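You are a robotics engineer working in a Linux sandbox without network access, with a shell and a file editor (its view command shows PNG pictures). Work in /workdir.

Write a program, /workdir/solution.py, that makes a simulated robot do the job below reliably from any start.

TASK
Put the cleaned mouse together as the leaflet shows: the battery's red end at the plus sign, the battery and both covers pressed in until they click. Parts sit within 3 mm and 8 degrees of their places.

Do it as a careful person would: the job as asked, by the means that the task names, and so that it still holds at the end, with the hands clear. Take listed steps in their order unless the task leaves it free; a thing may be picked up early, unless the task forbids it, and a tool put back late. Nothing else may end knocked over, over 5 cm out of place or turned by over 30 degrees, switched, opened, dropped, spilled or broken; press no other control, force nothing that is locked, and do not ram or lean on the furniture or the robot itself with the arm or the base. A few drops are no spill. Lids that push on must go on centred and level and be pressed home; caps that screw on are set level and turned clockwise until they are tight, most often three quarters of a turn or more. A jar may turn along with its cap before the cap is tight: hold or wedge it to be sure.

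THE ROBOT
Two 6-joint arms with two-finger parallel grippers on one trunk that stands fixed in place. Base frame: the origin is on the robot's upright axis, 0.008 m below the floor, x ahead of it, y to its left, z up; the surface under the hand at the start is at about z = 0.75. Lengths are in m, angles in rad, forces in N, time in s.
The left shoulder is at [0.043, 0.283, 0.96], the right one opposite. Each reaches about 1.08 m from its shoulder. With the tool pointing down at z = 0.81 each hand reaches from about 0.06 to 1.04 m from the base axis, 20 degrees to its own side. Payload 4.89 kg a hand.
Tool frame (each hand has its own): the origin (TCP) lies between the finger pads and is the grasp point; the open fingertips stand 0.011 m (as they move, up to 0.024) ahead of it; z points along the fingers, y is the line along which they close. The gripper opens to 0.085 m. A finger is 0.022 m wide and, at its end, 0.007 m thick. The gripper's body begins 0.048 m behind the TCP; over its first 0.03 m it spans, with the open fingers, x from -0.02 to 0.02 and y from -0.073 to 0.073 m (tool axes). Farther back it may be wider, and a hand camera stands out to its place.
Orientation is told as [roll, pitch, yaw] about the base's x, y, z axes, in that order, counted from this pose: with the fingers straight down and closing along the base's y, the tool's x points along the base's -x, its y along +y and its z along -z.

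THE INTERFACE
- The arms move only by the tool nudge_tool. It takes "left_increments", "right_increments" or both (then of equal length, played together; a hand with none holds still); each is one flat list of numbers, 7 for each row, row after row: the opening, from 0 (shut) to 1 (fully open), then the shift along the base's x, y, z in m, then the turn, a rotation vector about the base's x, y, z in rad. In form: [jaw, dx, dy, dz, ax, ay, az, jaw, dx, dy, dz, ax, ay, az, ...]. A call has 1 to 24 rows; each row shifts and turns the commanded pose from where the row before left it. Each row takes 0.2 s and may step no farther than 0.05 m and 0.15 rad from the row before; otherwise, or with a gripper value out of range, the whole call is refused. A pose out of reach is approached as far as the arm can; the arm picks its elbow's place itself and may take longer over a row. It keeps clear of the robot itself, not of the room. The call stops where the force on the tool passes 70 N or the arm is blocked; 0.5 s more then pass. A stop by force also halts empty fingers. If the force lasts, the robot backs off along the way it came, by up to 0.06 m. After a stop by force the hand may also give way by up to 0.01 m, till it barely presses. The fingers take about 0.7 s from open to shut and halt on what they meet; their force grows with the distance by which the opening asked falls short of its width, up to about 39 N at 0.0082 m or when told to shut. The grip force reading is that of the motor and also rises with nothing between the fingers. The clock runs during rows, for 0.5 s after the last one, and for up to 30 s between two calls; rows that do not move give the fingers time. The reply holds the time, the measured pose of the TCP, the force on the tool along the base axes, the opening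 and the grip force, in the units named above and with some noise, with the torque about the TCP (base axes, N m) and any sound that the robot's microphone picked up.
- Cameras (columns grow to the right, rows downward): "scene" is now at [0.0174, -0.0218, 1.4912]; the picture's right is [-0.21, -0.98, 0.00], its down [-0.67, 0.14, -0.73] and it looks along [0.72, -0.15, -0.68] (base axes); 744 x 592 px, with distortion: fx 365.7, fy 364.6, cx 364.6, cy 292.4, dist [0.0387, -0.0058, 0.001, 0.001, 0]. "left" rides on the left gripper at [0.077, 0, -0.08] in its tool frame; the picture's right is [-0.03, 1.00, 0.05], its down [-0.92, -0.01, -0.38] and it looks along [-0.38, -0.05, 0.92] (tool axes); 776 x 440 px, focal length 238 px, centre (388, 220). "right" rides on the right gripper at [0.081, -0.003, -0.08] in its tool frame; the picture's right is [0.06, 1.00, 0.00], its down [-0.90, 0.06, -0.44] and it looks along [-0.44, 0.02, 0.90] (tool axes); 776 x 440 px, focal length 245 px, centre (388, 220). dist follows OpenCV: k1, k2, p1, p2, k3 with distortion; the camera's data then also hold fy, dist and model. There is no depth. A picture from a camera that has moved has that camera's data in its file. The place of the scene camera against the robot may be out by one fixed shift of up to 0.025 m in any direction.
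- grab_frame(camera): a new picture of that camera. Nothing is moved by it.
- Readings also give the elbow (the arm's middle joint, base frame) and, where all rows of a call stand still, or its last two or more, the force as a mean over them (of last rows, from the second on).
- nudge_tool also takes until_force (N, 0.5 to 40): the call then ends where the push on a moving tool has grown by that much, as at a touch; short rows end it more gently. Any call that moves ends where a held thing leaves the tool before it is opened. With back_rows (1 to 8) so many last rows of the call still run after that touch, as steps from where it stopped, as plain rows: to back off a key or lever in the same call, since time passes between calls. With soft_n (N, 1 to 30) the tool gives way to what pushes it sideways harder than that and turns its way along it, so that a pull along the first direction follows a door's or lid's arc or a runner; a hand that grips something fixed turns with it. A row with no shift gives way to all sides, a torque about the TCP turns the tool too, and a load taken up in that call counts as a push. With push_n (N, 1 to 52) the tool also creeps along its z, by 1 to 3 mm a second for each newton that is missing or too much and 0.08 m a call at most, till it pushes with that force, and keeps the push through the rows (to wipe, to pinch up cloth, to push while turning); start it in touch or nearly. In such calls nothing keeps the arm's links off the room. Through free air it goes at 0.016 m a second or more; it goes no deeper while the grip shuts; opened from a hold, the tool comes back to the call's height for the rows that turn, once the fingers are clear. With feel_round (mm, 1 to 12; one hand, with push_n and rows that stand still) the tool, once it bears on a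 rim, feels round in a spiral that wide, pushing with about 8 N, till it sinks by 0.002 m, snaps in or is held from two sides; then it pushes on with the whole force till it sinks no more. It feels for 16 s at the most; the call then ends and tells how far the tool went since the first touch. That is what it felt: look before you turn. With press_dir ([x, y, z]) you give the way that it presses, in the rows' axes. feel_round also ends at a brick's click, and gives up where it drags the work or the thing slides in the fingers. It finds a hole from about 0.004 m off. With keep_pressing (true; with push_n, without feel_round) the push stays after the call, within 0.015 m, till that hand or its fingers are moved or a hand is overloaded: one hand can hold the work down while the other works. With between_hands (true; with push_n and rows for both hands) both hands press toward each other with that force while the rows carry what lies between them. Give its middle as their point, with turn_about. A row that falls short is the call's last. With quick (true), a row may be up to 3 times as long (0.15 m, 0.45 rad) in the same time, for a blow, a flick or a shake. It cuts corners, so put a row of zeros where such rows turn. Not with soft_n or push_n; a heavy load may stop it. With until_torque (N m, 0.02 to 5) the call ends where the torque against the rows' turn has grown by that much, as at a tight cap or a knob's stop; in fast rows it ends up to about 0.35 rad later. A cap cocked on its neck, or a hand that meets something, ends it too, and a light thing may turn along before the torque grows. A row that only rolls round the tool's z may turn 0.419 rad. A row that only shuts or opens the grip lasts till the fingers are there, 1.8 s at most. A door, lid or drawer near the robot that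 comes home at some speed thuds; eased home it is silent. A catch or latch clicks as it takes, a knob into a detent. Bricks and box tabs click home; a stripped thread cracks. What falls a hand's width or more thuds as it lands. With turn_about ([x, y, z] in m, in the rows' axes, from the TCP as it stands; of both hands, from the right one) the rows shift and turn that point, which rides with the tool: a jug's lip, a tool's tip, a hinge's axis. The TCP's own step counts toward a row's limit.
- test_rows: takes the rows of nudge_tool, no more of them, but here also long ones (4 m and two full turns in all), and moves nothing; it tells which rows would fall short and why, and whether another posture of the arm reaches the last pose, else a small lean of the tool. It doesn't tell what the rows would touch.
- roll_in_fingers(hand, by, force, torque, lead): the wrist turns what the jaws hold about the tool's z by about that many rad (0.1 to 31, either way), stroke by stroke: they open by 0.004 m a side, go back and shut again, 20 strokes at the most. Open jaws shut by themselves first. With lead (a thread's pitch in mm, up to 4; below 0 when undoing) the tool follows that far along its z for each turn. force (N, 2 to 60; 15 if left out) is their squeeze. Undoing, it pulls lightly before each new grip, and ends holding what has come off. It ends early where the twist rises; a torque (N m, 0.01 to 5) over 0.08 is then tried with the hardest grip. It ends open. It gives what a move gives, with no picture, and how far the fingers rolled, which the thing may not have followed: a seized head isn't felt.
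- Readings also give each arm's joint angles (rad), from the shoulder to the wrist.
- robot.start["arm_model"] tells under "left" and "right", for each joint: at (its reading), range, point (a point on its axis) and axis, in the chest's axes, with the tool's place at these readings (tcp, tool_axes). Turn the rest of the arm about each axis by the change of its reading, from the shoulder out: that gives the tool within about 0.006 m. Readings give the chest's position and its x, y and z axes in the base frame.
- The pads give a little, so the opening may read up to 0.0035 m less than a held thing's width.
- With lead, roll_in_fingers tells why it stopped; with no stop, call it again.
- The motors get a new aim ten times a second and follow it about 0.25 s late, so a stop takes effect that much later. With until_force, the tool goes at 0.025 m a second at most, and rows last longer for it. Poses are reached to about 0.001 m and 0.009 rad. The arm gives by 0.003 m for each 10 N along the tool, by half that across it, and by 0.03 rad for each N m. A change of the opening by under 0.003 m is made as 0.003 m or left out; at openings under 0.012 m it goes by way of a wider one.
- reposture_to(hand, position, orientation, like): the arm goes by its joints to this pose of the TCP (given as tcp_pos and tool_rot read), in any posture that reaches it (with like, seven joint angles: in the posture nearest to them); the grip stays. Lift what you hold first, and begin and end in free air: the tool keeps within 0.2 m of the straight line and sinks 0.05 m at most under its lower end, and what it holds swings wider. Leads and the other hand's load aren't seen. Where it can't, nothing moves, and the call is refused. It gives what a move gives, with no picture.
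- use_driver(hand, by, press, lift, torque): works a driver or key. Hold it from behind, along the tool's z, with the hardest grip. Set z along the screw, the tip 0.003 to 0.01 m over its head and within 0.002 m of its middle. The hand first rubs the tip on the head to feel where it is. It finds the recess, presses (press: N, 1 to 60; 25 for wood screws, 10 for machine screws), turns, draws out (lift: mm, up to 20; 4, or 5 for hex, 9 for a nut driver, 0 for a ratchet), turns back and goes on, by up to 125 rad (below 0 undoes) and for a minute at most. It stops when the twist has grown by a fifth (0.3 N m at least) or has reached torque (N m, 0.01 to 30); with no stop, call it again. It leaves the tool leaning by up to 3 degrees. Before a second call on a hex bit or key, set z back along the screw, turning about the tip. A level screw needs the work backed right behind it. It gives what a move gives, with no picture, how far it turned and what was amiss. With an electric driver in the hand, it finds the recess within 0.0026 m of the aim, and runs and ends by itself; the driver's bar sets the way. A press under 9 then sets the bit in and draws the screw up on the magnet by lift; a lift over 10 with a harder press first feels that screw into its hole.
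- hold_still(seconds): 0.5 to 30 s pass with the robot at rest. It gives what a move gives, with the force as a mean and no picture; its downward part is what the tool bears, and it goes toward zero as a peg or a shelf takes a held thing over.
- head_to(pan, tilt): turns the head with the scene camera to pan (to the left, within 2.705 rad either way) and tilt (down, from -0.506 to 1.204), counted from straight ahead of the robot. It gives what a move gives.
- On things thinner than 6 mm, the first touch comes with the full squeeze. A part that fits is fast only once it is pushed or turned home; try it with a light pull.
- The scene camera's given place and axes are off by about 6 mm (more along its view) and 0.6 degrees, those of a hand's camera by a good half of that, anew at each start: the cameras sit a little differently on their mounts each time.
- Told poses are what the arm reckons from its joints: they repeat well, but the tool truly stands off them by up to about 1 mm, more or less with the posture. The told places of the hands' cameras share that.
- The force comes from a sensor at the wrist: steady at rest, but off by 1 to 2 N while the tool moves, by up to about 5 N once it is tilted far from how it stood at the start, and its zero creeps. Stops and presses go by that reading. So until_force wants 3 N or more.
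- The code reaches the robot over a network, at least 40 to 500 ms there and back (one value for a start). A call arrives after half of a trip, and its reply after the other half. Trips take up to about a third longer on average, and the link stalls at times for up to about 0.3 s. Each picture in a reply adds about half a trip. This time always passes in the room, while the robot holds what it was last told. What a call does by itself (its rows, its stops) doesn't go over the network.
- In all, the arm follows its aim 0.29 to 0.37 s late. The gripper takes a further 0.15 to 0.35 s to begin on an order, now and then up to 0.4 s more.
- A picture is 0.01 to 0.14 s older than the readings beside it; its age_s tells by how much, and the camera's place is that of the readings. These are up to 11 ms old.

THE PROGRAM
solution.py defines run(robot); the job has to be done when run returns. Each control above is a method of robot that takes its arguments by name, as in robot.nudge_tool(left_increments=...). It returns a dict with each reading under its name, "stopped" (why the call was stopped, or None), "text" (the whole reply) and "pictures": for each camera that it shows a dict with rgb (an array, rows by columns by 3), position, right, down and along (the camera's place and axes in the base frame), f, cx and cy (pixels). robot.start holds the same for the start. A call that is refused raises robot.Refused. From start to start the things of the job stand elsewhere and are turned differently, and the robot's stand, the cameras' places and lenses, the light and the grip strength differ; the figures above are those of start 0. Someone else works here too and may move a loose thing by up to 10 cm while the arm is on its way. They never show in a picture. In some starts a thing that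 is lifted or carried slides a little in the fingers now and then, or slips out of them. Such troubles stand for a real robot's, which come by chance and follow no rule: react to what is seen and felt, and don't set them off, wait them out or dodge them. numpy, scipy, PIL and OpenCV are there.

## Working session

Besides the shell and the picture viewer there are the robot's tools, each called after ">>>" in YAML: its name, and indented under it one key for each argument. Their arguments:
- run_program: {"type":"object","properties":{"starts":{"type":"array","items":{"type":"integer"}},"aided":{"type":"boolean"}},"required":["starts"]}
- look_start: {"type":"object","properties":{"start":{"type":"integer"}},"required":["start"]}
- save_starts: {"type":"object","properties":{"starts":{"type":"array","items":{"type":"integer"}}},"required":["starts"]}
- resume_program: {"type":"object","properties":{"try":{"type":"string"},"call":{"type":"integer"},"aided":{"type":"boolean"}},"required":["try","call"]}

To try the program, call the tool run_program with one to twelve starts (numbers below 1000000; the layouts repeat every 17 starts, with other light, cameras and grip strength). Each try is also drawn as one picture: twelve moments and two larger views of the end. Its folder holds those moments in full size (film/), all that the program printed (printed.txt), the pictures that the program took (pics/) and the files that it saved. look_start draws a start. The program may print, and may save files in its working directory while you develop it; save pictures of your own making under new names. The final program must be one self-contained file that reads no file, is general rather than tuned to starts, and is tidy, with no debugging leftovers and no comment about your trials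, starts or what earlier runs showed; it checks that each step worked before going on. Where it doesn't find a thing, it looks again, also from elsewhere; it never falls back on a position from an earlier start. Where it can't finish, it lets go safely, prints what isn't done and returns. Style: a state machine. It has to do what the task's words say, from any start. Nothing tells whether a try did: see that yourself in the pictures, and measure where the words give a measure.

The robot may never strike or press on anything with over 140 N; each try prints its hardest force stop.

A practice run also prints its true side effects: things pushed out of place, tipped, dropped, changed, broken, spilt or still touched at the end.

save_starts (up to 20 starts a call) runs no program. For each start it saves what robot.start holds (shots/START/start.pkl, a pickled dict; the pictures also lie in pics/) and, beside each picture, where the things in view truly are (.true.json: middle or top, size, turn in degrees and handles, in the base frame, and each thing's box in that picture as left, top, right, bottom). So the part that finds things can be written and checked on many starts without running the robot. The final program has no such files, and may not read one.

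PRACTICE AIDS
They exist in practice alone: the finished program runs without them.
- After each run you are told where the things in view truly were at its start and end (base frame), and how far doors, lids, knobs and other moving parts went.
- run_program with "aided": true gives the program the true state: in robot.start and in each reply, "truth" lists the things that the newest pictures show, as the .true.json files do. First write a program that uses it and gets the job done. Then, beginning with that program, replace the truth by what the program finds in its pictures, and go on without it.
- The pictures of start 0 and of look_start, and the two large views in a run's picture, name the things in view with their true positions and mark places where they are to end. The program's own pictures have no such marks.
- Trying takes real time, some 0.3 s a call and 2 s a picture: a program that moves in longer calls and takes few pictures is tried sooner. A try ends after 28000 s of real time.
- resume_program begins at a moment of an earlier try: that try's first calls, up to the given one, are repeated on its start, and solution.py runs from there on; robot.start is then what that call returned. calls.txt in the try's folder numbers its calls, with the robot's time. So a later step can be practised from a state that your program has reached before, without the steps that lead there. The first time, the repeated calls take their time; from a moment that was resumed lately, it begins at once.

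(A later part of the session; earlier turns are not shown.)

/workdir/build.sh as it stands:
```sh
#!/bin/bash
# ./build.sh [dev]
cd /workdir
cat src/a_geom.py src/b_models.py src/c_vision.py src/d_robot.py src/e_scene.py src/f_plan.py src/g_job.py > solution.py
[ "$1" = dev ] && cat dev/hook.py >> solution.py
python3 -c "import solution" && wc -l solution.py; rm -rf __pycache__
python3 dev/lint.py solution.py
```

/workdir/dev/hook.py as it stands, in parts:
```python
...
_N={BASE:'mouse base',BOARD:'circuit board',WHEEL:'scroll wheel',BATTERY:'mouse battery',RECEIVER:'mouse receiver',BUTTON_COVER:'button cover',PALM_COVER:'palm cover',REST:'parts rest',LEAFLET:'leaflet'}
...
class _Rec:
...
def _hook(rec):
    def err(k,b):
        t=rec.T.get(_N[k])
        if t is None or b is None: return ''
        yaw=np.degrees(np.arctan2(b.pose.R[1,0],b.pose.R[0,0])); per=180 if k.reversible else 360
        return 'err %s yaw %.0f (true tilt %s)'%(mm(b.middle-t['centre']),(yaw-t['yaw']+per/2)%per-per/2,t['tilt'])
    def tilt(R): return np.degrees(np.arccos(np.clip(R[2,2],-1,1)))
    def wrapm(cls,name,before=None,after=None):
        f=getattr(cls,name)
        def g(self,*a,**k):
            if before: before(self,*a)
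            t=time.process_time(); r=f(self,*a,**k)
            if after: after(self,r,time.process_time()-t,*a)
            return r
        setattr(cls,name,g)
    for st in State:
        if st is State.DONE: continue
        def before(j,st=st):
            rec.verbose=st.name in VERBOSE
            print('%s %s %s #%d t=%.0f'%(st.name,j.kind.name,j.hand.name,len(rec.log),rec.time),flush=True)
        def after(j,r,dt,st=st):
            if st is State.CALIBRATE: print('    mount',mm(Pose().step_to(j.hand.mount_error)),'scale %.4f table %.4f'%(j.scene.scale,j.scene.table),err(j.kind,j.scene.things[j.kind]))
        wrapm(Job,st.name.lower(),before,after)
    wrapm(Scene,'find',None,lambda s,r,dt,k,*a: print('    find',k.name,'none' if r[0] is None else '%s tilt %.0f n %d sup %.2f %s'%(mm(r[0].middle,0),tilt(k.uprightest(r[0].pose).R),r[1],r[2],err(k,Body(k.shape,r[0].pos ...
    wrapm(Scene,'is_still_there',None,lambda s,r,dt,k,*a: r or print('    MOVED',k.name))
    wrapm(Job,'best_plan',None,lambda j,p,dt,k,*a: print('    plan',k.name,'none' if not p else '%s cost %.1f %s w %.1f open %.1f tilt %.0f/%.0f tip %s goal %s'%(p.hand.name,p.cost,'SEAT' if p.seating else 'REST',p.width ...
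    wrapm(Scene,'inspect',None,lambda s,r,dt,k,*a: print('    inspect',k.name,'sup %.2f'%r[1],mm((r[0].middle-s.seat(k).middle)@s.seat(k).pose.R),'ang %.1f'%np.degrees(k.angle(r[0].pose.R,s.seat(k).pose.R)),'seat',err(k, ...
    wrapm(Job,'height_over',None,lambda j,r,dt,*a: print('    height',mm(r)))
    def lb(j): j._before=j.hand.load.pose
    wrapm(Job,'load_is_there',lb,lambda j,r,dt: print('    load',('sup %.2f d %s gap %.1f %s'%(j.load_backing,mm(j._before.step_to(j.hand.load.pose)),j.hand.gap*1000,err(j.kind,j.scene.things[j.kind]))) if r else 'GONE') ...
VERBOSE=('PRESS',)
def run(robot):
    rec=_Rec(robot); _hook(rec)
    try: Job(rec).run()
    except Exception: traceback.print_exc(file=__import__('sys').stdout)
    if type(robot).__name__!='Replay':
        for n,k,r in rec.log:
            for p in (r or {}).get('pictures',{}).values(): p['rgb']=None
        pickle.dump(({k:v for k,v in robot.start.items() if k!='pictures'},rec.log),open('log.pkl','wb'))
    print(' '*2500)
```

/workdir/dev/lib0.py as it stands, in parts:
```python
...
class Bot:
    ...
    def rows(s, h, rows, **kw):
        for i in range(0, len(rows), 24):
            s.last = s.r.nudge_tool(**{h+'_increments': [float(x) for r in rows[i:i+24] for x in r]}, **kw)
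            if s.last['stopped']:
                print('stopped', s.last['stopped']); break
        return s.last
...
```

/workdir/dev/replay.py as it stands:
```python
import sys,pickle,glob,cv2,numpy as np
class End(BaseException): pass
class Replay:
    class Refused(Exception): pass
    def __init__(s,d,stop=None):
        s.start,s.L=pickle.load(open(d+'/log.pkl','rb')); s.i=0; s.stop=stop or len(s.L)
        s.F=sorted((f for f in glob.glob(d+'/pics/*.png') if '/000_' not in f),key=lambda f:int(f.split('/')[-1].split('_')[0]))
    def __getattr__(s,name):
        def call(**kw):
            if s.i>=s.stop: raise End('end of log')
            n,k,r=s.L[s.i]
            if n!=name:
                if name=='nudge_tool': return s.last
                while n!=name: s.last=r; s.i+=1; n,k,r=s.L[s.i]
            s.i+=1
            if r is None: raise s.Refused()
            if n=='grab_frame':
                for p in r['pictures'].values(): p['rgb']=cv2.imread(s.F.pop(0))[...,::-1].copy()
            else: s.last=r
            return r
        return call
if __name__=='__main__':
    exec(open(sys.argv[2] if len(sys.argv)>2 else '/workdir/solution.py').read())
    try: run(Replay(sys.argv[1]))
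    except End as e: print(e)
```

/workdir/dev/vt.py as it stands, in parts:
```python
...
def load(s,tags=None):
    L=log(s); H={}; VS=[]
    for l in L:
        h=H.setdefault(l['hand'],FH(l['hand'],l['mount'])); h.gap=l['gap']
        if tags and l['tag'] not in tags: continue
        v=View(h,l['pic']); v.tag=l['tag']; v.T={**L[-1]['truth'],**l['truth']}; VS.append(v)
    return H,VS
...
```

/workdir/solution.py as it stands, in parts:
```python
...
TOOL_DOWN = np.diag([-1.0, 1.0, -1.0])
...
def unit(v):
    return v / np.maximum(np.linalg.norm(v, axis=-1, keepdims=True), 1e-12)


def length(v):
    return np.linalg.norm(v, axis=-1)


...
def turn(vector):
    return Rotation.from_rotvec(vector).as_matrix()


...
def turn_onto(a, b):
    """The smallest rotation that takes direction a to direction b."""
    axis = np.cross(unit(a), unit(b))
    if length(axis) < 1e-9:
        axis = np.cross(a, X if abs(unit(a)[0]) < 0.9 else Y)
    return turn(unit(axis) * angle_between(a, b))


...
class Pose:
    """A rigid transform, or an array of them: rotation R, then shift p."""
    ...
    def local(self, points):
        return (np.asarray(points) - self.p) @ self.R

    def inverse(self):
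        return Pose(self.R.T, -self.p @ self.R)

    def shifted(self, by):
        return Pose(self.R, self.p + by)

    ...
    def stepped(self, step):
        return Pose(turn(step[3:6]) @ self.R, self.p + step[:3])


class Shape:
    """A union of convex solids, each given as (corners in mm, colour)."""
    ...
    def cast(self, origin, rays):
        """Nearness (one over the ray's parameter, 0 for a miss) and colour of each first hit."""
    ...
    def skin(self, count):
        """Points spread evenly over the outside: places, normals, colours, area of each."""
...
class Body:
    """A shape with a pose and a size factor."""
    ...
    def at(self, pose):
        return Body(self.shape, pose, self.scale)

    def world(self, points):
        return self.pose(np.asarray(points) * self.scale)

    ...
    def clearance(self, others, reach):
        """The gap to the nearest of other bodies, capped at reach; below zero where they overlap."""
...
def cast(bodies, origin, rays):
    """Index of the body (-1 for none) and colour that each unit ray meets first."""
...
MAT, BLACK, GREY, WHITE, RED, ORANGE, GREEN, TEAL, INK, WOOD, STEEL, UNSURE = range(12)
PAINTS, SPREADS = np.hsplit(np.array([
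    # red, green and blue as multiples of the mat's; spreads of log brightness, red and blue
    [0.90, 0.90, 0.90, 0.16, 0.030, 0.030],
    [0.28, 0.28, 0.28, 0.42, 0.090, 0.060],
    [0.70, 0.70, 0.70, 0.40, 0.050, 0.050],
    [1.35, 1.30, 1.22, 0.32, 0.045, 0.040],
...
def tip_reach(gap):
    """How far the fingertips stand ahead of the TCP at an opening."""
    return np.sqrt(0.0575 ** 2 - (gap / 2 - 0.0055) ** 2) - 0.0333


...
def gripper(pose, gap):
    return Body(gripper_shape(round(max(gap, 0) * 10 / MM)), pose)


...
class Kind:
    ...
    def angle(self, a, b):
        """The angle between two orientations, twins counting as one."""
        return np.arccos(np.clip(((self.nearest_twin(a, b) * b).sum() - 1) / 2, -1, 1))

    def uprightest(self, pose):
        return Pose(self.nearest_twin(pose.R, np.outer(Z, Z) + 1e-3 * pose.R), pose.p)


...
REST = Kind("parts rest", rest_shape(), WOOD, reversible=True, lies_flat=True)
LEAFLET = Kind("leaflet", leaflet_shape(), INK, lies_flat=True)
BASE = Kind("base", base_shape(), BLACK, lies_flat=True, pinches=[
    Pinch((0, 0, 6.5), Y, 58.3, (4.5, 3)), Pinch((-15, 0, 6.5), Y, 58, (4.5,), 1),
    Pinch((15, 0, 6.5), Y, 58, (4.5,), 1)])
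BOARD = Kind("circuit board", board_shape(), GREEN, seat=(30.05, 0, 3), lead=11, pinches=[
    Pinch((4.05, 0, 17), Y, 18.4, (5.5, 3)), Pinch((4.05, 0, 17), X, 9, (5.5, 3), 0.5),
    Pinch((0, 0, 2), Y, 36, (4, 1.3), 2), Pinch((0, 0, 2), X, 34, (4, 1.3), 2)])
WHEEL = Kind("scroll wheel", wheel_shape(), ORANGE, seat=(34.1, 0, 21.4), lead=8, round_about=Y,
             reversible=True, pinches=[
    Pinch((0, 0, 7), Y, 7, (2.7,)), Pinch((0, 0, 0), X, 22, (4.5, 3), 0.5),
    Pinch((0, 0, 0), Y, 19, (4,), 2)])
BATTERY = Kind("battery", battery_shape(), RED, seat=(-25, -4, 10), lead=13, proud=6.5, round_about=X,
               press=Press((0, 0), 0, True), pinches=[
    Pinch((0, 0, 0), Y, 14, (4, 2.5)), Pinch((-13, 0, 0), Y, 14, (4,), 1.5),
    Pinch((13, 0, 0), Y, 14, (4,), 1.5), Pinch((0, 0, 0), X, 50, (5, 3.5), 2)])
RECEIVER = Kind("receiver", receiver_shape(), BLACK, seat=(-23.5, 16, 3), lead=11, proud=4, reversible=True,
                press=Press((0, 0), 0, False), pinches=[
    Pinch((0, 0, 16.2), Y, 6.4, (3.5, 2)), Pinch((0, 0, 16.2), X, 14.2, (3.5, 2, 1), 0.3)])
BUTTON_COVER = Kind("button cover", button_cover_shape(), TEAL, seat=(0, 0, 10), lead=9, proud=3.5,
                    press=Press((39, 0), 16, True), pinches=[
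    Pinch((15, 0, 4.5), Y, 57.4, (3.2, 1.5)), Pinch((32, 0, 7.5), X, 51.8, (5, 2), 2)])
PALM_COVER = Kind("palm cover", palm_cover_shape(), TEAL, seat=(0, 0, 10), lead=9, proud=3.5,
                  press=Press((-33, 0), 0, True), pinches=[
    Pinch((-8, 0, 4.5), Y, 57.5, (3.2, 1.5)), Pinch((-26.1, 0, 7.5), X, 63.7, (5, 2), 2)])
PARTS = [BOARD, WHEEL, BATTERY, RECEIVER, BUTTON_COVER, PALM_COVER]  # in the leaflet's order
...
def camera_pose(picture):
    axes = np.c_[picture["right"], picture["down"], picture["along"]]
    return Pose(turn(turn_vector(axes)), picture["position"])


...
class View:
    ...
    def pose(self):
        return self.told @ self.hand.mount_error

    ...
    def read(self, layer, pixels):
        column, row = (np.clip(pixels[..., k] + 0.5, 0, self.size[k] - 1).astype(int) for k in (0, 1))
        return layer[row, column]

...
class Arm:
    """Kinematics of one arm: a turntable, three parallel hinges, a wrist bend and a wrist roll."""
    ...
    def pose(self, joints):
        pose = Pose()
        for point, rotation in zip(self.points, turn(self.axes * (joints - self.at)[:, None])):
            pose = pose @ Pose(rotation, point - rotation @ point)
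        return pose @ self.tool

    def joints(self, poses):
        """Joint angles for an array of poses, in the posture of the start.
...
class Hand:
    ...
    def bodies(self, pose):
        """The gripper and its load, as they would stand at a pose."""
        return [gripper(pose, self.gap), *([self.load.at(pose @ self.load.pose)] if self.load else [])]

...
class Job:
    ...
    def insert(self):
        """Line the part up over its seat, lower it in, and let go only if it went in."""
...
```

```bash
cd /workdir; grep -v '^ *$' runs/011_start0/printed.txt | tail -3 | cut -c1-160
python3 - <<'EOF'
p='/workdir/dev/hook.py'; s=open(p).read()
s=s.replace("j.hand.gap*1000,err(j.kind,j.scene.things[j.kind])","j.hand.gap*1000,err(j.kind,j.hand.bodies(j.hand.pose)[1])").replace("if type(robot).__name__!='Replay':","if type(robot).__name__ not in ('Replay','Fake'):")
open(p,'w').write(s)
EOF
cat > dev/fake.py <<'EOF'
# kinematic stand-in robot: python3 dev/fake.py START [rand] [drop=N] [move=N] [lie=part]
import sys,pickle,json,glob
exec(compile(open('/workdir/solution.py').read(),'/workdir/solution.py','exec'))
class Fake:
    class Refused(Exception): pass
    def __init__(s,n,opt):
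        s.opt=opt; s.rng=np.random.default_rng(n); s.start=pickle.load(open(f'/workdir/shots/{n%17}/start.pkl','rb')); s.t=0; s.picks=0; s.seated={}
        T={t['name']:t for f in sorted(glob.glob(f'/workdir/shots/{n%17}/pics/*.true.json')+glob.glob(f'/workdir/shots/{n%17+17}/pics/*.true.json')) for t in json.load(open(f))['things']}
        s.z=T['mouse base']['foot_top_z'][0]; s.S=T['mouse base']['size'][0]/0.1164; s.B={}
        for k in (LEAFLET,REST,BASE,*PARTS):
            t=T.get(_N[k])
            while True:
                if k is LEAFLET: t=t or dict(centre=[1.12,0],yaw=-90)
                elif t is None or 'rand' in opt: t=dict(centre=[s.rng.uniform(0.62,1.0 if k is not BASE else 0.92),s.rng.uniform(-0.45,0.45)*(0.6 if k is BASE else 1)],yaw=s.rng.uniform(0,360))
                R=turn(Z*np.radians(t['yaw']+90*(k is LEAFLET))); b=Body(k.shape,Pose(R,[*(t['centre'][:2]-(R@k.shape.middle)[:2]*s.S),0]),s.S); b=s.ground(b)
                if k.name.startswith(opt.get('lie','#')): b=s.tumble(k,b)
                if b.clearance(s.B.values(),0.004)>0.003: break
                t=None
            s.B[k]=b
        s.H={}
        for h in ('left','right'):
            P=Pose(Rotation.from_euler('xyz',s.start[h+'_tool_rot']).as_matrix()@TOOL_DOWN,s.start[h+'_tcp_pos']); pic=s.start['pictures'][h]
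            s.H[h]=dict(aim=P,pose=P,gap=0.085,held=None,F=np.zeros(3),mount=P.inverse()@camera_pose(pic),pic=pic,err=Pose().stepped(s.rng.normal(0,1,6)*[.002,.002,.004,.003,.003,.003]),arm=Arm(s.start['arm_model'][h],np.array(s.start['chest position'])),masks={})
        s.start['truth']=s.truth()
    def ground(s,b): return b.at(b.pose.shifted(Z*(s.z-b.bottom)))
    def tumble(s,k,b):
        c=s.rng.choice; R={WHEEL:X*0.96,RECEIVER:X*1.6,BATTERY:X*1.0,BOARD:X*c([0,0,2.1]),BASE:X*0}.get(k,X*c([0,np.pi]))
        R=turn(Z*s.rng.uniform(0,6.3))@turn(R); return s.ground(b.at(Pose(R,b.middle-R@b.shape.middle*b.scale)))
    def truth(s): return [dict(name=_N[k],centre=b.middle,yaw=np.degrees(np.arctan2(b.pose.R[1,0],b.pose.R[0,0])),tilt=round(np.degrees(np.arccos(np.clip(b.pose.R[2,2],-1,1))))) for k,b in s.B.items()]
    def grab_frame(s,camera):
        H=s.H[camera]; told=H['pose']@H['mount']; C=told@H['err']; p=H['pic']; hh,ww=p['rgb'].shape[:2]
        if 'rays' not in H: H['rays']=unit(np.c_[(np.indices((hh,ww))[::-1].reshape(2,-1).T-[p['cx']-.5,p['cy']-.5])/p['f'],np.ones(hh*ww)])
        rays=H['rays']@C.R.T; o,c=cast(list(s.B.values()),C.p,rays); im=np.where(o[:,None]<0,1,PAINTS[c]*np.where(c==UNSURE,0.6,1)[:,None]); g=round(H['gap']*1000)
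        G=gripper(H['pose'],H['gap']); G=Body(Shape([x for i,x in enumerate(G.shape.solids) if i<4]),G.pose); m=np.flatnonzero(cast([G],C.p,rays)[0]==0)
        m=m[cast([G,*s.B.values()],C.p,rays[m])[0]==0]; im[m]=0.3
        im=cv2.GaussianBlur(im.reshape(hh,ww,3).astype(np.float32)*120,(0,0),0.9); im+=s.rng.standard_normal(im.shape,np.float32)*1.5
        return dict(text='',stopped=None,truth=s.truth(),pictures={camera:dict(p,rgb=np.clip(im,0,255).astype(np.uint8),position=told.p,right=told.R[:,0],down=told.R[:,1],along=told.R[:,2])})
    def seatoff(s,k,b):
        if k is BASE: return None
        st=b.at(s.B[BASE].pose@Pose(p=k.seat*s.S)); d=b.middle-st.middle
        return d[2] if length(d[:2])<0.0014 and k.angle(b.pose.R,st.pose.R)<0.08 else None
    def place(s,k,b):
        s.B[k]=b
        for q,z in s.seated.items(): s.B[q]=s.B[q].at(s.B[BASE].pose@Pose(p=q.seat*s.S+Z*z))
    def nudge_tool(s,until_force=None,**kw):
        (key,rows),=kw.items(); h=key.split('_')[0]; H=s.H[h]; rows=np.reshape(rows,(-1,7)); stopped=None; text=''; REST_={BATTERY:0.0046,BUTTON_COVER:0.0013,PALM_COVER:0.0013}
        if len(rows)>24 or length(rows[:,1:4]).max()>0.05 or length(rows[:,4:]).max()>0.15 or not np.isfinite(rows).all(): raise s.Refused('bad rows')
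        for r in rows:
            s.t+=0.2; H['aim']=P=H['aim'].stepped(r[1:]); jaw=r[0]*0.085
            if not np.isfinite(H['arm'].joints(P[None])).all(): print('      !!! UNREACHABLE',P.p.round(3))
            if H['held'] and jaw>H['gap']:
                k=H['held'][0]; H['held']=None
                if s.seatoff(k,s.B[k]) is not None: s.seated[k]=REST_.get(k,0)
                b=s.B[k]; up=k.uprightest(b.pose).R[:,2]
                if up[2]>(0.5 if k.colour==TEAL else 0.97): R=turn_onto(up,Z)@b.pose.R; b=b.at(Pose(R,b.middle-R@b.shape.middle*b.scale))
                s.place(k,s.ground(b))
            if not H['held']:
                for k in (*PARTS,BASE) if jaw<H['gap']-1e-4 else ():
                    L=P.local(s.B[k].world(k.shape.skin(6000)[0])); L=L[(abs(L[:,0])<0.011)&(abs(L[:,1])<H['gap']/2)&(L[:,2]<tip_reach(jaw+0.006))&(L[:,2]>-0.02)]
                    if len(L)>3 and np.ptp(L[:,1])>jaw:
                        H['gap']=np.ptp(L[:,1]); H['held']=k,(P.inverse()@s.B[k].pose).shifted(-Y*(L[:,1].max()+L[:,1].min())/2); s.seated.pop(k,0); s.picks+=1; s.rows=0; break
                else: H['gap']=jaw
            g=gripper(P,H['gap']); depth=s.z-g.bottom; k=None
            if H['held']:
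                k,rel=H['held']; b=s.B[k].at(P@rel); d=s.seatoff(k,b); s.rows+=1
                depth=max(depth,s.z-b.bottom,REST_.get(k,0)-d if d is not None else -b.clearance([x for q,x in s.B.items() if q is not k and not (k is BASE and q in s.seated)],0.001))
                if s.picks==int(s.opt.get('drop',0)) and s.rows==9:
                    while True:
                        c=s.tumble(k,b.at(b.pose.shifted(s.rng.normal(0,0.025,3))))
                        if c.clearance([x for q,x in s.B.items() if q is not k],0.002)>0.001: break
                    s.place(k,c); H['held']=None; H['gap']=jaw; stopped='the held thing left the tool'; H['pose']=P; break
            for q,b in s.B.items():
                if q is k: continue
                lift=0
                while g.at(P.shifted(Z*lift)).clearance([b],0.001)<(-0.0001 if q in s.seated and not H['held'] and q.press else -0.002): lift+=0.0005
                if lift and q in s.seated and s.seated[q] and lift>0.011: s.seated[q]=0; s.place(BASE,s.B[BASE]); text='heard: snap'
                if lift and not until_force and q not in s.seated: print('      !!! COLLISION',q.name,lift)
                depth=max(depth,lift)
            depth=max(depth,0); H['pose']=P.shifted(Z*depth); H['F']=Z*depth*2000
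            if H['held']: s.place(k,s.B[k].at(H['pose']@rel))
            if until_force and depth>0.0005: stopped='force'; H['aim']=H['pose']; H['F']=Z*0; break
        if 'move' in s.opt and s.t>float(s.opt['move']):
            del s.opt['move']; k=min((q for q in (BASE,*PARTS) if q not in s.seated and not (H['held'] and H['held'][0] is q)),key=lambda q:length(s.B[q].middle-H['pose'].p))
            while True:
                b=s.B[k].at(s.B[k].pose.stepped(np.r_[unit(s.rng.normal(0,1,2))*0.09,0,0,0,s.rng.normal(0,0.3)]))
                if b.clearance([x for q,x in s.B.items() if q is not k and q not in s.seated],0.003)>0.002: break
            s.place(k,b); print('      (moved %s)'%k.name)
        return {'text':text,'stopped':stopped,'time':s.t,h+'_tcp_pos':H['pose'].p,h+'_tool_rot':Rotation.from_matrix(H['pose'].R@TOOL_DOWN.T).as_euler('xyz'),h+'_finger_gap':H['gap'],h+'_contact_force':H['F'],h+'_joint angles':np.insert(H['arm'].joints(H['pose'][None])[0],2,0)}
if __name__=='__main__':
    F=Fake(int(sys.argv[1]),dict((a+'=').split('=')[:2] for a in sys.argv[2:])); t0=time.time(); run(F)
    print('RESULT',sys.argv[1:],'OK' if len(F.seated)==6 and not any(F.seated.values()) else 'FAIL %s'%[k.name for k in PARTS if F.seated.get(k,1)],'picks',F.picks,'%.0fs'%(time.time()-t0))
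EOF
./build.sh dev; export OMP_NUM_THREADS=1 OPENBLAS_NUM_THREADS=1; (python3 dev/fake.py 0 > /tmp/f0 2>&1 & python3 dev/fake.py 6 > /tmp/f6 2>&1; wait); for f in /tmp/f0 /tmp/f6; do grep -c '!!!' $f; grep -v '^ *$' $f | tail -12 | cut -c1-170; done
```

```text
    wrapm(Job,'load_is_there',lb,lambda j,r,dt: print('    load',('sup %.2f d %s gap %.1f %s'%(j.load_backing,mm(j._before.step_to(j.hand.load.pose)),j.hand.gap
                                                                                                                                                                
KeyError: <<run_path>.Kind object at 0x7fe79998b950>
1787 solution.py
0
SURVEY palm cover right #335 t=342
    find base none 2.2s
SURVEY palm cover right #353 t=365
    find base none 1.8s
SURVEY palm cover right #371 t=387
    find base none 2.7s
SURVEY palm cover right #389 t=414
    find base none 1.5s
GIVE_UP palm cover right #407 t=440
FINISH palm cover right #407 t=440
Not done: palm cover not in place.
RESULT ['0'] OK picks 6 76s
0
SURVEY palm cover right #373 t=383
    find base none 2.3s
SURVEY palm cover right #391 t=406
    find base none 1.6s
SURVEY palm cover right #409 t=428
    find base none 2.2s
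SURVEY palm cover right #427 t=455
    find base none 2.3s
GIVE_UP palm cover right #445 t=481
FINISH palm cover right #445 t=481
Not done: palm cover not in place.
RESULT ['6'] OK picks 7 78s
```

```bash
cd /workdir && ls && wc -l src/* dev/* && cat build.sh
```

```text
build.sh
dev
pics
runs
shots
solution.py
src
start0
view
    260 src/a_geom.py
    259 src/b_models.py
    326 src/c_vision.py
    178 src/d_robot.py
    122 src/e_scene.py
    208 src/f_plan.py
    373 src/g_job.py
     38 dev/cal.pkl
     47 dev/cal0.py
      0 dev/cal7.pkl
  10842 dev/colours.pkl
      4 dev/data.py
     17 dev/ex1.py
     21 dev/ex2.py
     28 dev/ex3.py
     50 dev/ex4.py
     91 dev/fake.py
      8 dev/fit7.pkl
     14 dev/fitfinger.py
     81 dev/fitmodel.py
     61 dev/hook.py
     94 dev/lib0.py
     20 dev/lint.py
      7 dev/par.pkl
     68 dev/pmodels.py
     80 dev/refit.py
     25 dev/replay.py
      0 dev/sc.pkl
     17 dev/sheet.py
     56 dev/stats0.py
     12 dev/t_cal.py
     15 dev/t_close.py
     10 dev/t_ov.py
     18 dev/t_survey.py
      9 dev/t_x.py
     13 dev/truths.py
     25 dev/vt.py
  13497 total
#!/bin/bash
# ./build.sh [dev]
cd /workdir
cat src/a_geom.py src/b_models.py src/c_vision.py src/d_robot.py src/e_scene.py src/f_plan.py src/g_job.py > solution.py
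[ "$1" = dev ] && cat dev/hook.py >> solution.py
python3 -c "import solution" && wc -l solution.py; rm -rf __pycache__
python3 dev/lint.py solution.py
```

```bash
cd /workdir && cat src/g_job.py
```

```text
# ---------------------------------------------------------------------------------------------
# The state machine
# ---------------------------------------------------------------------------------------------

State = enum.Enum("State", "SURVEY LOCATE CALIBRATE CHOOSE PICK CARRY SET_DOWN INSERT PRESS CHECK "
                           "RECOVER GIVE_UP FINISH DONE")


class Job:
    """Each state is the method of the same name, and returns the next state."""

    MOST_VISITS = collections.defaultdict(lambda: 60, {State.SURVEY: 6, State.CALIBRATE: 5, State.PICK: 12})

    def __init__(self, robot):
        self.robot = robot
        self.hands = [Hand(robot, "left"), Hand(robot, "right")]
        self.scene = Scene()
        self.planner = Planner(self.scene)
        self.hand = self.hands[0]  # the hand at work; the other one is parked
        self.kind = BASE  # the thing being worked on
        self.plan = None
        self.taken_from = None
        self.load_backing = 0.0
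        self.misses = 0
        self.presses = 0
        self.clicked = set()
        self.located = set()  # things measured since the last pick, each with the hand that saw it
        self.overview = []
        self.lost = {LEAFLET, BASE, REST, *PARTS}
        self.doubted = collections.defaultdict(list)
        self.visits = collections.Counter()

    def run(self):
        state = State.SURVEY
        while state is not State.DONE:
            self.visits[state, self.kind] += 1
            if self.visits[state, self.kind] > self.MOST_VISITS[state]:
                state = State.GIVE_UP
            try:
                state = getattr(self, state.name.lower())()
            except (Blocked, self.robot.Refused):
                state = {State.GIVE_UP: State.FINISH, State.FINISH: State.DONE}.get(state, State.RECOVER)

    # ----- steps that several states take

    def nearest_hand(self, kind):
        return min(self.hands, key=lambda hand: hand.arm.distance(self.scene.things[kind].middle))

    def travel(self, goal):
        self.hand.glide(self.planner.route(self.hand, goal))

    def park(self, hand):
        rest = Pose(TOOL_DOWN, (0.5, 0.6 * hand.side, TABLE_HEIGHT + 0.25))
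        if length(hand.pose.p - rest.p) > 0.02:
            hand.glide(self.planner.route(hand, rest))

    def use(self, hand):
        self.park(next(other for other in self.hands if other is not hand))
        self.hand = hand

    def height_over(self, pose):
        return self.hand.pose.p[2] - pose.p[2]

    def look_from(self, poses):
        views = []
        if not self.hand.load:
            self.hand.jaw = FULL_GAP
        for pose in poses:
            self.travel(pose)
            views.append(self.hand.look())
        return views

    def search(self, kinds):
        """Find lost things in the pictures of the last survey."""
        for kind in (kind for kind in kinds if kind in self.lost and self.overview):
            body, _, backing = self.scene.find(kind, self.overview, self.doubted[kind])
            if backing > 0.3:
                sunk = max(self.scene.table - body.bottom, 0) * self.scene.measured
                self.scene.note(kind, body.at(body.pose.shifted(sunk * Z)))
                self.lost.remove(kind)

    def measure(self, kind, like):
        """Measure a thing from close by, following it if it has moved. No pictures mean it is lost."""
        scene, place = self.scene, self.scene.things[kind].middle
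        for roll, distance in ((0, 0.11), (0, 0.15), (1.5, 0.11), (-1.5, 0.15)):
            views = self.look_from(self.planner.close_looks(self.hand, place, turn(roll * Z) @ like, distance))
            body, count, backing = scene.find(kind, views)
            if backing > 0.5 and count > 1 and length(body.middle - place) < 0.03:
                scene.note(kind, body)
                return views
            if backing > 0.35:
                place = body.middle
        self.doubted[kind].append(scene.things[kind].middle)
        self.lost.add(kind)
        return []

    def load_is_there(self):
        """Measure how the load sits in the fingers; if it is gone, expect it on the table below."""
        hand, load = self.hand, self.hand.bodies(self.hand.pose)[1]
        if hand.gap < hand.jaw + 1.2 * MM:
            self.scene.things[self.kind] = load.at(load.pose.shifted(Z * (self.scene.table - load.bottom)))
            hand.load = None
            return False
        view, others = View(hand, hand.picture(), of_load=True), self.scene.others()
        fits = [refine(hand.bodies(view.tool)[1], [view], others, spreads, reaches, view.tool.R)
                for spreads, reaches in ((HELD_FAST, (4, 3, 2)), (SLIPPED, (16, 8, 8, 6, 4, 3, 2)))]
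        backings = [support(fit, [view], others) for fit in fits]
        slipped = int(backings[1] > backings[0] + 0.12)
        hand.load, self.load_backing = load.at(view.tool.inverse() @ fits[slipped].pose), backings[slipped]
        return True

    def withdraw(self):
        """Draw the open fingers back along themselves, slowly at first."""
        poses = [self.hand.aim @ Pose(p=-back * MM * Z) for back in (3, 7, 13, 30)]
        if self.hand.follow(poses):
            self.hand.glide(poses[-1:])

    def let_go(self):
        hand = self.hand
        self.scene.things[self.kind] = hand.bodies(hand.pose)[1]
        hand.load = None
        hand.open_to(release_gap(self.plan.width))
        self.withdraw()

    def lift(self):
        """Lift the load and tell the next state. A part that brings the base along has caught in it."""
        scene, hand, start = self.scene, self.hand, self.hand.pose
        on_base = self.kind.press and hand.bodies(start)[1].clearance([scene.things[BASE]], 2 * MM) < 2 * MM
        hand.glide([start.shifted(0.025 * Z)], 0.007)
        if not self.load_is_there():
            return State.CHOOSE
        if on_base and scene.has_risen(BASE, hand.look(), hand.pose.p - start.p):
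            hand.glide([start], 0.005)
            self.let_go()
            return State.PRESS
        return State.CARRY

    def best_plan(self, kind, hands, may_seat):
        """The cheapest way to seat a part, or else to set it down where it is easier to take."""
        def best(plans):
            return min(filter(None, plans), default=None,
                       key=lambda plan: plan.cost + (plan.hand is not self.hand) + (not plan.hand.calibrated))

        detour = 5.0 * (1 + self.visits[State.SET_DOWN, kind])
        body = self.hand.bodies(self.hand.pose)[1] if self.hand.load else self.scene.things[kind]
        plans = [self.planner.transfer(kind, body, hand, [(self.scene.seat(kind).pose, 0)], True)
                 for hand in hands if may_seat]
        if not any(plan and plan.cost < detour for plan in plans):
            for hand in hands:
                users = self.hands if kind is BASE else [hand, self.nearest_hand(BASE)]
                goals = [(pose, cost + detour) for pose, cost in self.planner.resting_goals(kind, body, users)]
                plans.append(goals and self.planner.transfer(kind, body, hand, goals, False))
        return best(plans)

    def errands(self, loose):
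        """What might be taken next, most pressing first, each with whether it may go to its seat."""
        def near(kinds, body, gap):
            return [kind for kind in kinds if kind not in self.lost and things[kind].clearance([body], gap) < gap]

        things, base = self.scene.things, self.scene.things[BASE]
        awkward = self.nearest_hand(BASE).arm.distance(base.corners).max() > 0.91 or near([REST, LEAFLET], base, 0.02)
        move_base = bool(awkward) and self.visits[State.SET_DOWN, BASE] < 3
        aside = near(loose if move_base else loose[1:], base, 0.02 if loose[0] is BUTTON_COVER else 0.004)
        hemming = [] if loose[0] in self.lost else near([*loose[1:], BASE], things[loose[0]], 0.03)
        return [*((kind, False) for kind in aside + [BASE] * move_base), (loose[0], True),
                *((kind, False) for kind in hemming)]

    # ----- the states

    def survey(self):
        """Picture the whole table with both hands, from other places each time."""
        rounds = self.visits[State.SURVEY, self.kind]
        aside, roll = [(0, 0), (0.1, 0.6), (-0.1, -0.6), (0.2, 0), (-0.05, 1.5), (0.05, -1.5)][rounds - 1]
        rotation = turn(-0.2 * Y) @ turn(roll * Z) @ TOOL_DOWN
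        self.overview = []
        for hand in sorted(self.hands, key=lambda hand: hand is self.hand):
            self.use(hand)
            self.overview += self.look_from(Pose(rotation, (x, (y + aside) * hand.side, TABLE_HEIGHT + 0.23))
                                            for x, y in ((0.7, 0.4), (0.7, 0.08), (0.84, 0.12), (0.84, 0.4)))
        self.search([LEAFLET, BASE])
        if BASE in self.lost or (LEAFLET in self.lost and rounds < 3):
            return State.SURVEY
        if self.scene.measured:
            return State.CHOOSE
        self.scene.table = self.scene.things[BASE].bottom
        self.use(self.nearest_hand(BASE))
        return State.LOCATE

    def locate(self):
        """Measure the thing to be taken, and what stands around it."""
        views = self.measure(self.kind, self.plan.tool.R if self.plan else TOOL_DOWN)
        if not views:
            return State.SURVEY
        if not self.hand.calibrated:
            return State.CALIBRATE
        self.scene.update_around(self.kind, views)
        self.located.add((self.kind, self.hand))
        return State.CHOOSE

    def calibrate(self):
        """Picture a thing from all sides to learn where this hand's camera truly sits."""
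        scene, hand, body = self.scene, self.hand, self.scene.things[self.kind]
        views, others = self.look_from(self.planner.varied_looks(hand, body.middle)), scene.others(self.kind)
        if views:
            spreads = LEVEL if self.kind is BASE else ANYHOW
            body = fit_camera(body, views, others, spreads, 1e-6 if scene.measured else 0.03)
            hand.calibrated = support(body, views, others) > 0.45
        if not hand.calibrated:
            hand.mount_error = Pose()
            return State.LOCATE
        scene.note(self.kind, body)
        if not scene.measured:
            scene.table, scene.scale, scene.measured = body.pose.p[2], body.scale, True
        return State.CHOOSE

    def choose(self):
        """Decide what to take next, with which hand and how."""
        scene = self.scene
        loose = [part for part in PARTS if part not in scene.seated]
        if not loose:
            return State.FINISH
        self.search([REST, *sorted(loose, key=lambda part: -part.patch_area)])
        for self.kind, may_seat in self.errands(loose):
            kind = self.kind
            if self.lost & {kind, BASE}:
                return State.SURVEY
            self.plan = self.best_plan(kind, self.hands, may_seat)
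            hand = self.plan.hand if self.plan else self.nearest_hand(kind)
            if (kind, hand) not in self.located:
                self.use(hand)
                self.overview = []
                return State.LOCATE
            if may_seat and self.presses < 3 and scene.is_in_seat(kind, scene.things[kind], kind.proud):
                return State.PRESS
            if self.plan:
                self.use(hand)
                return State.PICK
        return State.GIVE_UP

    def pick(self):
        """Close in on the thing, making sure that it has not moved, grip it and lift it."""
        scene, hand, plan, kind = self.scene, self.hand, self.plan, self.kind
        self.located.clear()
        hand.jaw = plan.opening
        self.travel(plan.tool @ Pose(p=-0.03 * Z))
        if not scene.is_still_there(kind, hand.look()):
            return State.CHOOSE
        if hand.feel(plan.tool.p - hand.aim.p, 4, 2.5 * MM):
            hand.glide([hand.pose @ Pose(p=-0.7 * MM * Z)])
        if length(hand.pose.p - plan.tool.p) < 2.5 * MM and scene.is_still_there(kind, hand.look()):
            hand.open_to(plan.width - 6 * MM)
            if -4 * MM < hand.gap - plan.width < 2 * MM:
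                body = scene.things.pop(kind)
                hand.load = body.at(plan.grasp.inverse().shifted(plan.tool.local(hand.pose.p) * [-1, 0, -1]))
                self.taken_from, self.misses, self.presses = hand.pose, 0, 0
                return self.lift()
            hand.open_to(plan.opening)
        self.withdraw()
        return State.CHOOSE

    def carry(self):
        """Bring the load over its goal, planned anew for where the base is and how the load is held."""
        hand, plan = self.hand, self.plan
        may_seat = plan.seating and self.misses < 3 and bool(self.measure(BASE, (plan.goal @ plan.grasp).R))
        if may_seat and not self.load_is_there():
            return State.CHOOSE
        better = self.best_plan(self.kind, [hand], may_seat and self.load_backing > 0.3)
        grasp = hand.load.pose.inverse()
        put_back = plan._replace(grasp=grasp, goal=self.taken_from @ hand.load.pose, seating=False)
        plan = self.plan = better._replace(width=plan.width) if better else put_back
        hand.load = hand.load.at(plan.grasp.inverse())
        self.travel((plan.goal @ plan.grasp).shifted(Z * (self.kind.lead * plan.seating + 0.01)))
        return State.INSERT if plan.seating else State.SET_DOWN

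    def set_down(self):
        """Lower the load until the table bears it."""
        if self.load_is_there():
            self.hand.feel(-0.02 * Z, 3.5)
            self.let_go()
        return State.CHOOSE

    def insert(self):
        """Line the part up over its seat, lower it in, and let go only if it went in."""
        scene, hand, kind = self.scene, self.hand, self.kind
        if not self.load_is_there():
            return State.CHOOSE
        if not scene.is_still_there(BASE, hand.look()):
            return State.CARRY
        home = scene.seat(kind).pose @ hand.load.pose.inverse()
        aside = unit(home.R[:, 0] * [1, 1, 0]) * (0, 1.2, -1.2)[self.misses] * MM
        hand.settle(home.shifted(Z * kind.lead + aside))
        self.clicked.discard(kind)
        clicks = hand.clicks
        hand.feel(-Z * (kind.lead + 5 * MM), 5)
        if hand.clicks > clicks:
            self.clicked.add(kind)
        elif self.height_over(home) > kind.proud:
            self.misses += 1
            return self.lift()
        self.let_go()
        return State.PRESS

    def press(self):
        """Push the part home with the fingertips, harder and harder until it clicks."""
        kind = self.kind
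        self.presses += 1
        if not kind.press or kind in self.clicked:
            return State.CHECK
        options = [(*self.planner.pressing(kind, hand), hand) for hand in self.hands]
        _, home, hand = min(options, key=lambda option: option[0] + 2 * (option[2] is not self.hand))
        self.use(hand)
        hand.jaw = kind.press.gap * MM
        self.travel(home.shifted(Z * (kind.proud + 0.008)))
        if hand.calibrated and not self.scene.is_still_there(BASE, hand.look()):
            return State.CHECK
        clicks, unloaded = hand.clicks, hand.force
        touched = hand.feel(-Z * (kind.proud + 0.013), 4)
        for _ in range(10 * touched):
            home_already = hand.clicks > clicks if kind.press.clicks else self.height_over(home) < 1.2 * MM
            if home_already:
                self.clicked.add(kind)
            if home_already or length(hand.force - unloaded) > 50:
                break
            hand.follow([hand.aim.shifted(-4 * MM * Z)] * 2, 2 * MM)
        hand.aim, _ = hand.aim, self.height_over(home)
        if hand.follow([hand.pose], 0.006):
            hand.glide([hand.pose])
        self.withdraw()
        return State.CHECK

    def check(self):
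        """See that the part is in its place, and that the earlier ones are still in theirs."""
        scene, kind = self.scene, self.kind
        self.located.clear()
        scene.set_seated(kind, True)
        views = self.measure(BASE, self.hand.pose.R)
        if not views:
            scene.set_seated(kind, False)
            return State.SURVEY
        for part in (kind, *(part for part in (WHEEL, BOARD) if part in scene.seated[:-1] and kind.colour != TEAL)):
            body, backing = scene.inspect(part, views)
            seen_home = part is RECEIVER or (backing > 0.45 and scene.is_in_seat(part, body, 2 * MM))
            if not seen_home or (part.press and part not in self.clicked):
                scene.set_seated(part, False)
        return State.CHOOSE

    def recover(self):
        """Rise clear after a move was stopped, and take stock."""
        hand = self.hand
        hand.glide([hand.pose.shifted(0.02 * Z)], 0.01)
        self.located.clear()
        if hand.load and self.load_is_there():
            return State.CARRY
        return State.CHOOSE if self.scene.measured else State.SURVEY

    def give_up(self):
        """Put down whatever is still held, where it was taken from."""
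        if self.hand.load:
            self.travel(self.taken_from.shifted(0.01 * Z))
            self.set_down()
        return State.FINISH

    def finish(self):
        """Tell how things stand and take both hands clear."""
        missing = [part.name for part in PARTS if part not in self.scene.seated]
        print(f"Not done: {', '.join(missing)} not in place." if missing else "The mouse is put together.")
        for hand in self.hands:
            self.park(hand)
        return State.DONE


def run(robot):
    Job(robot).run()
```

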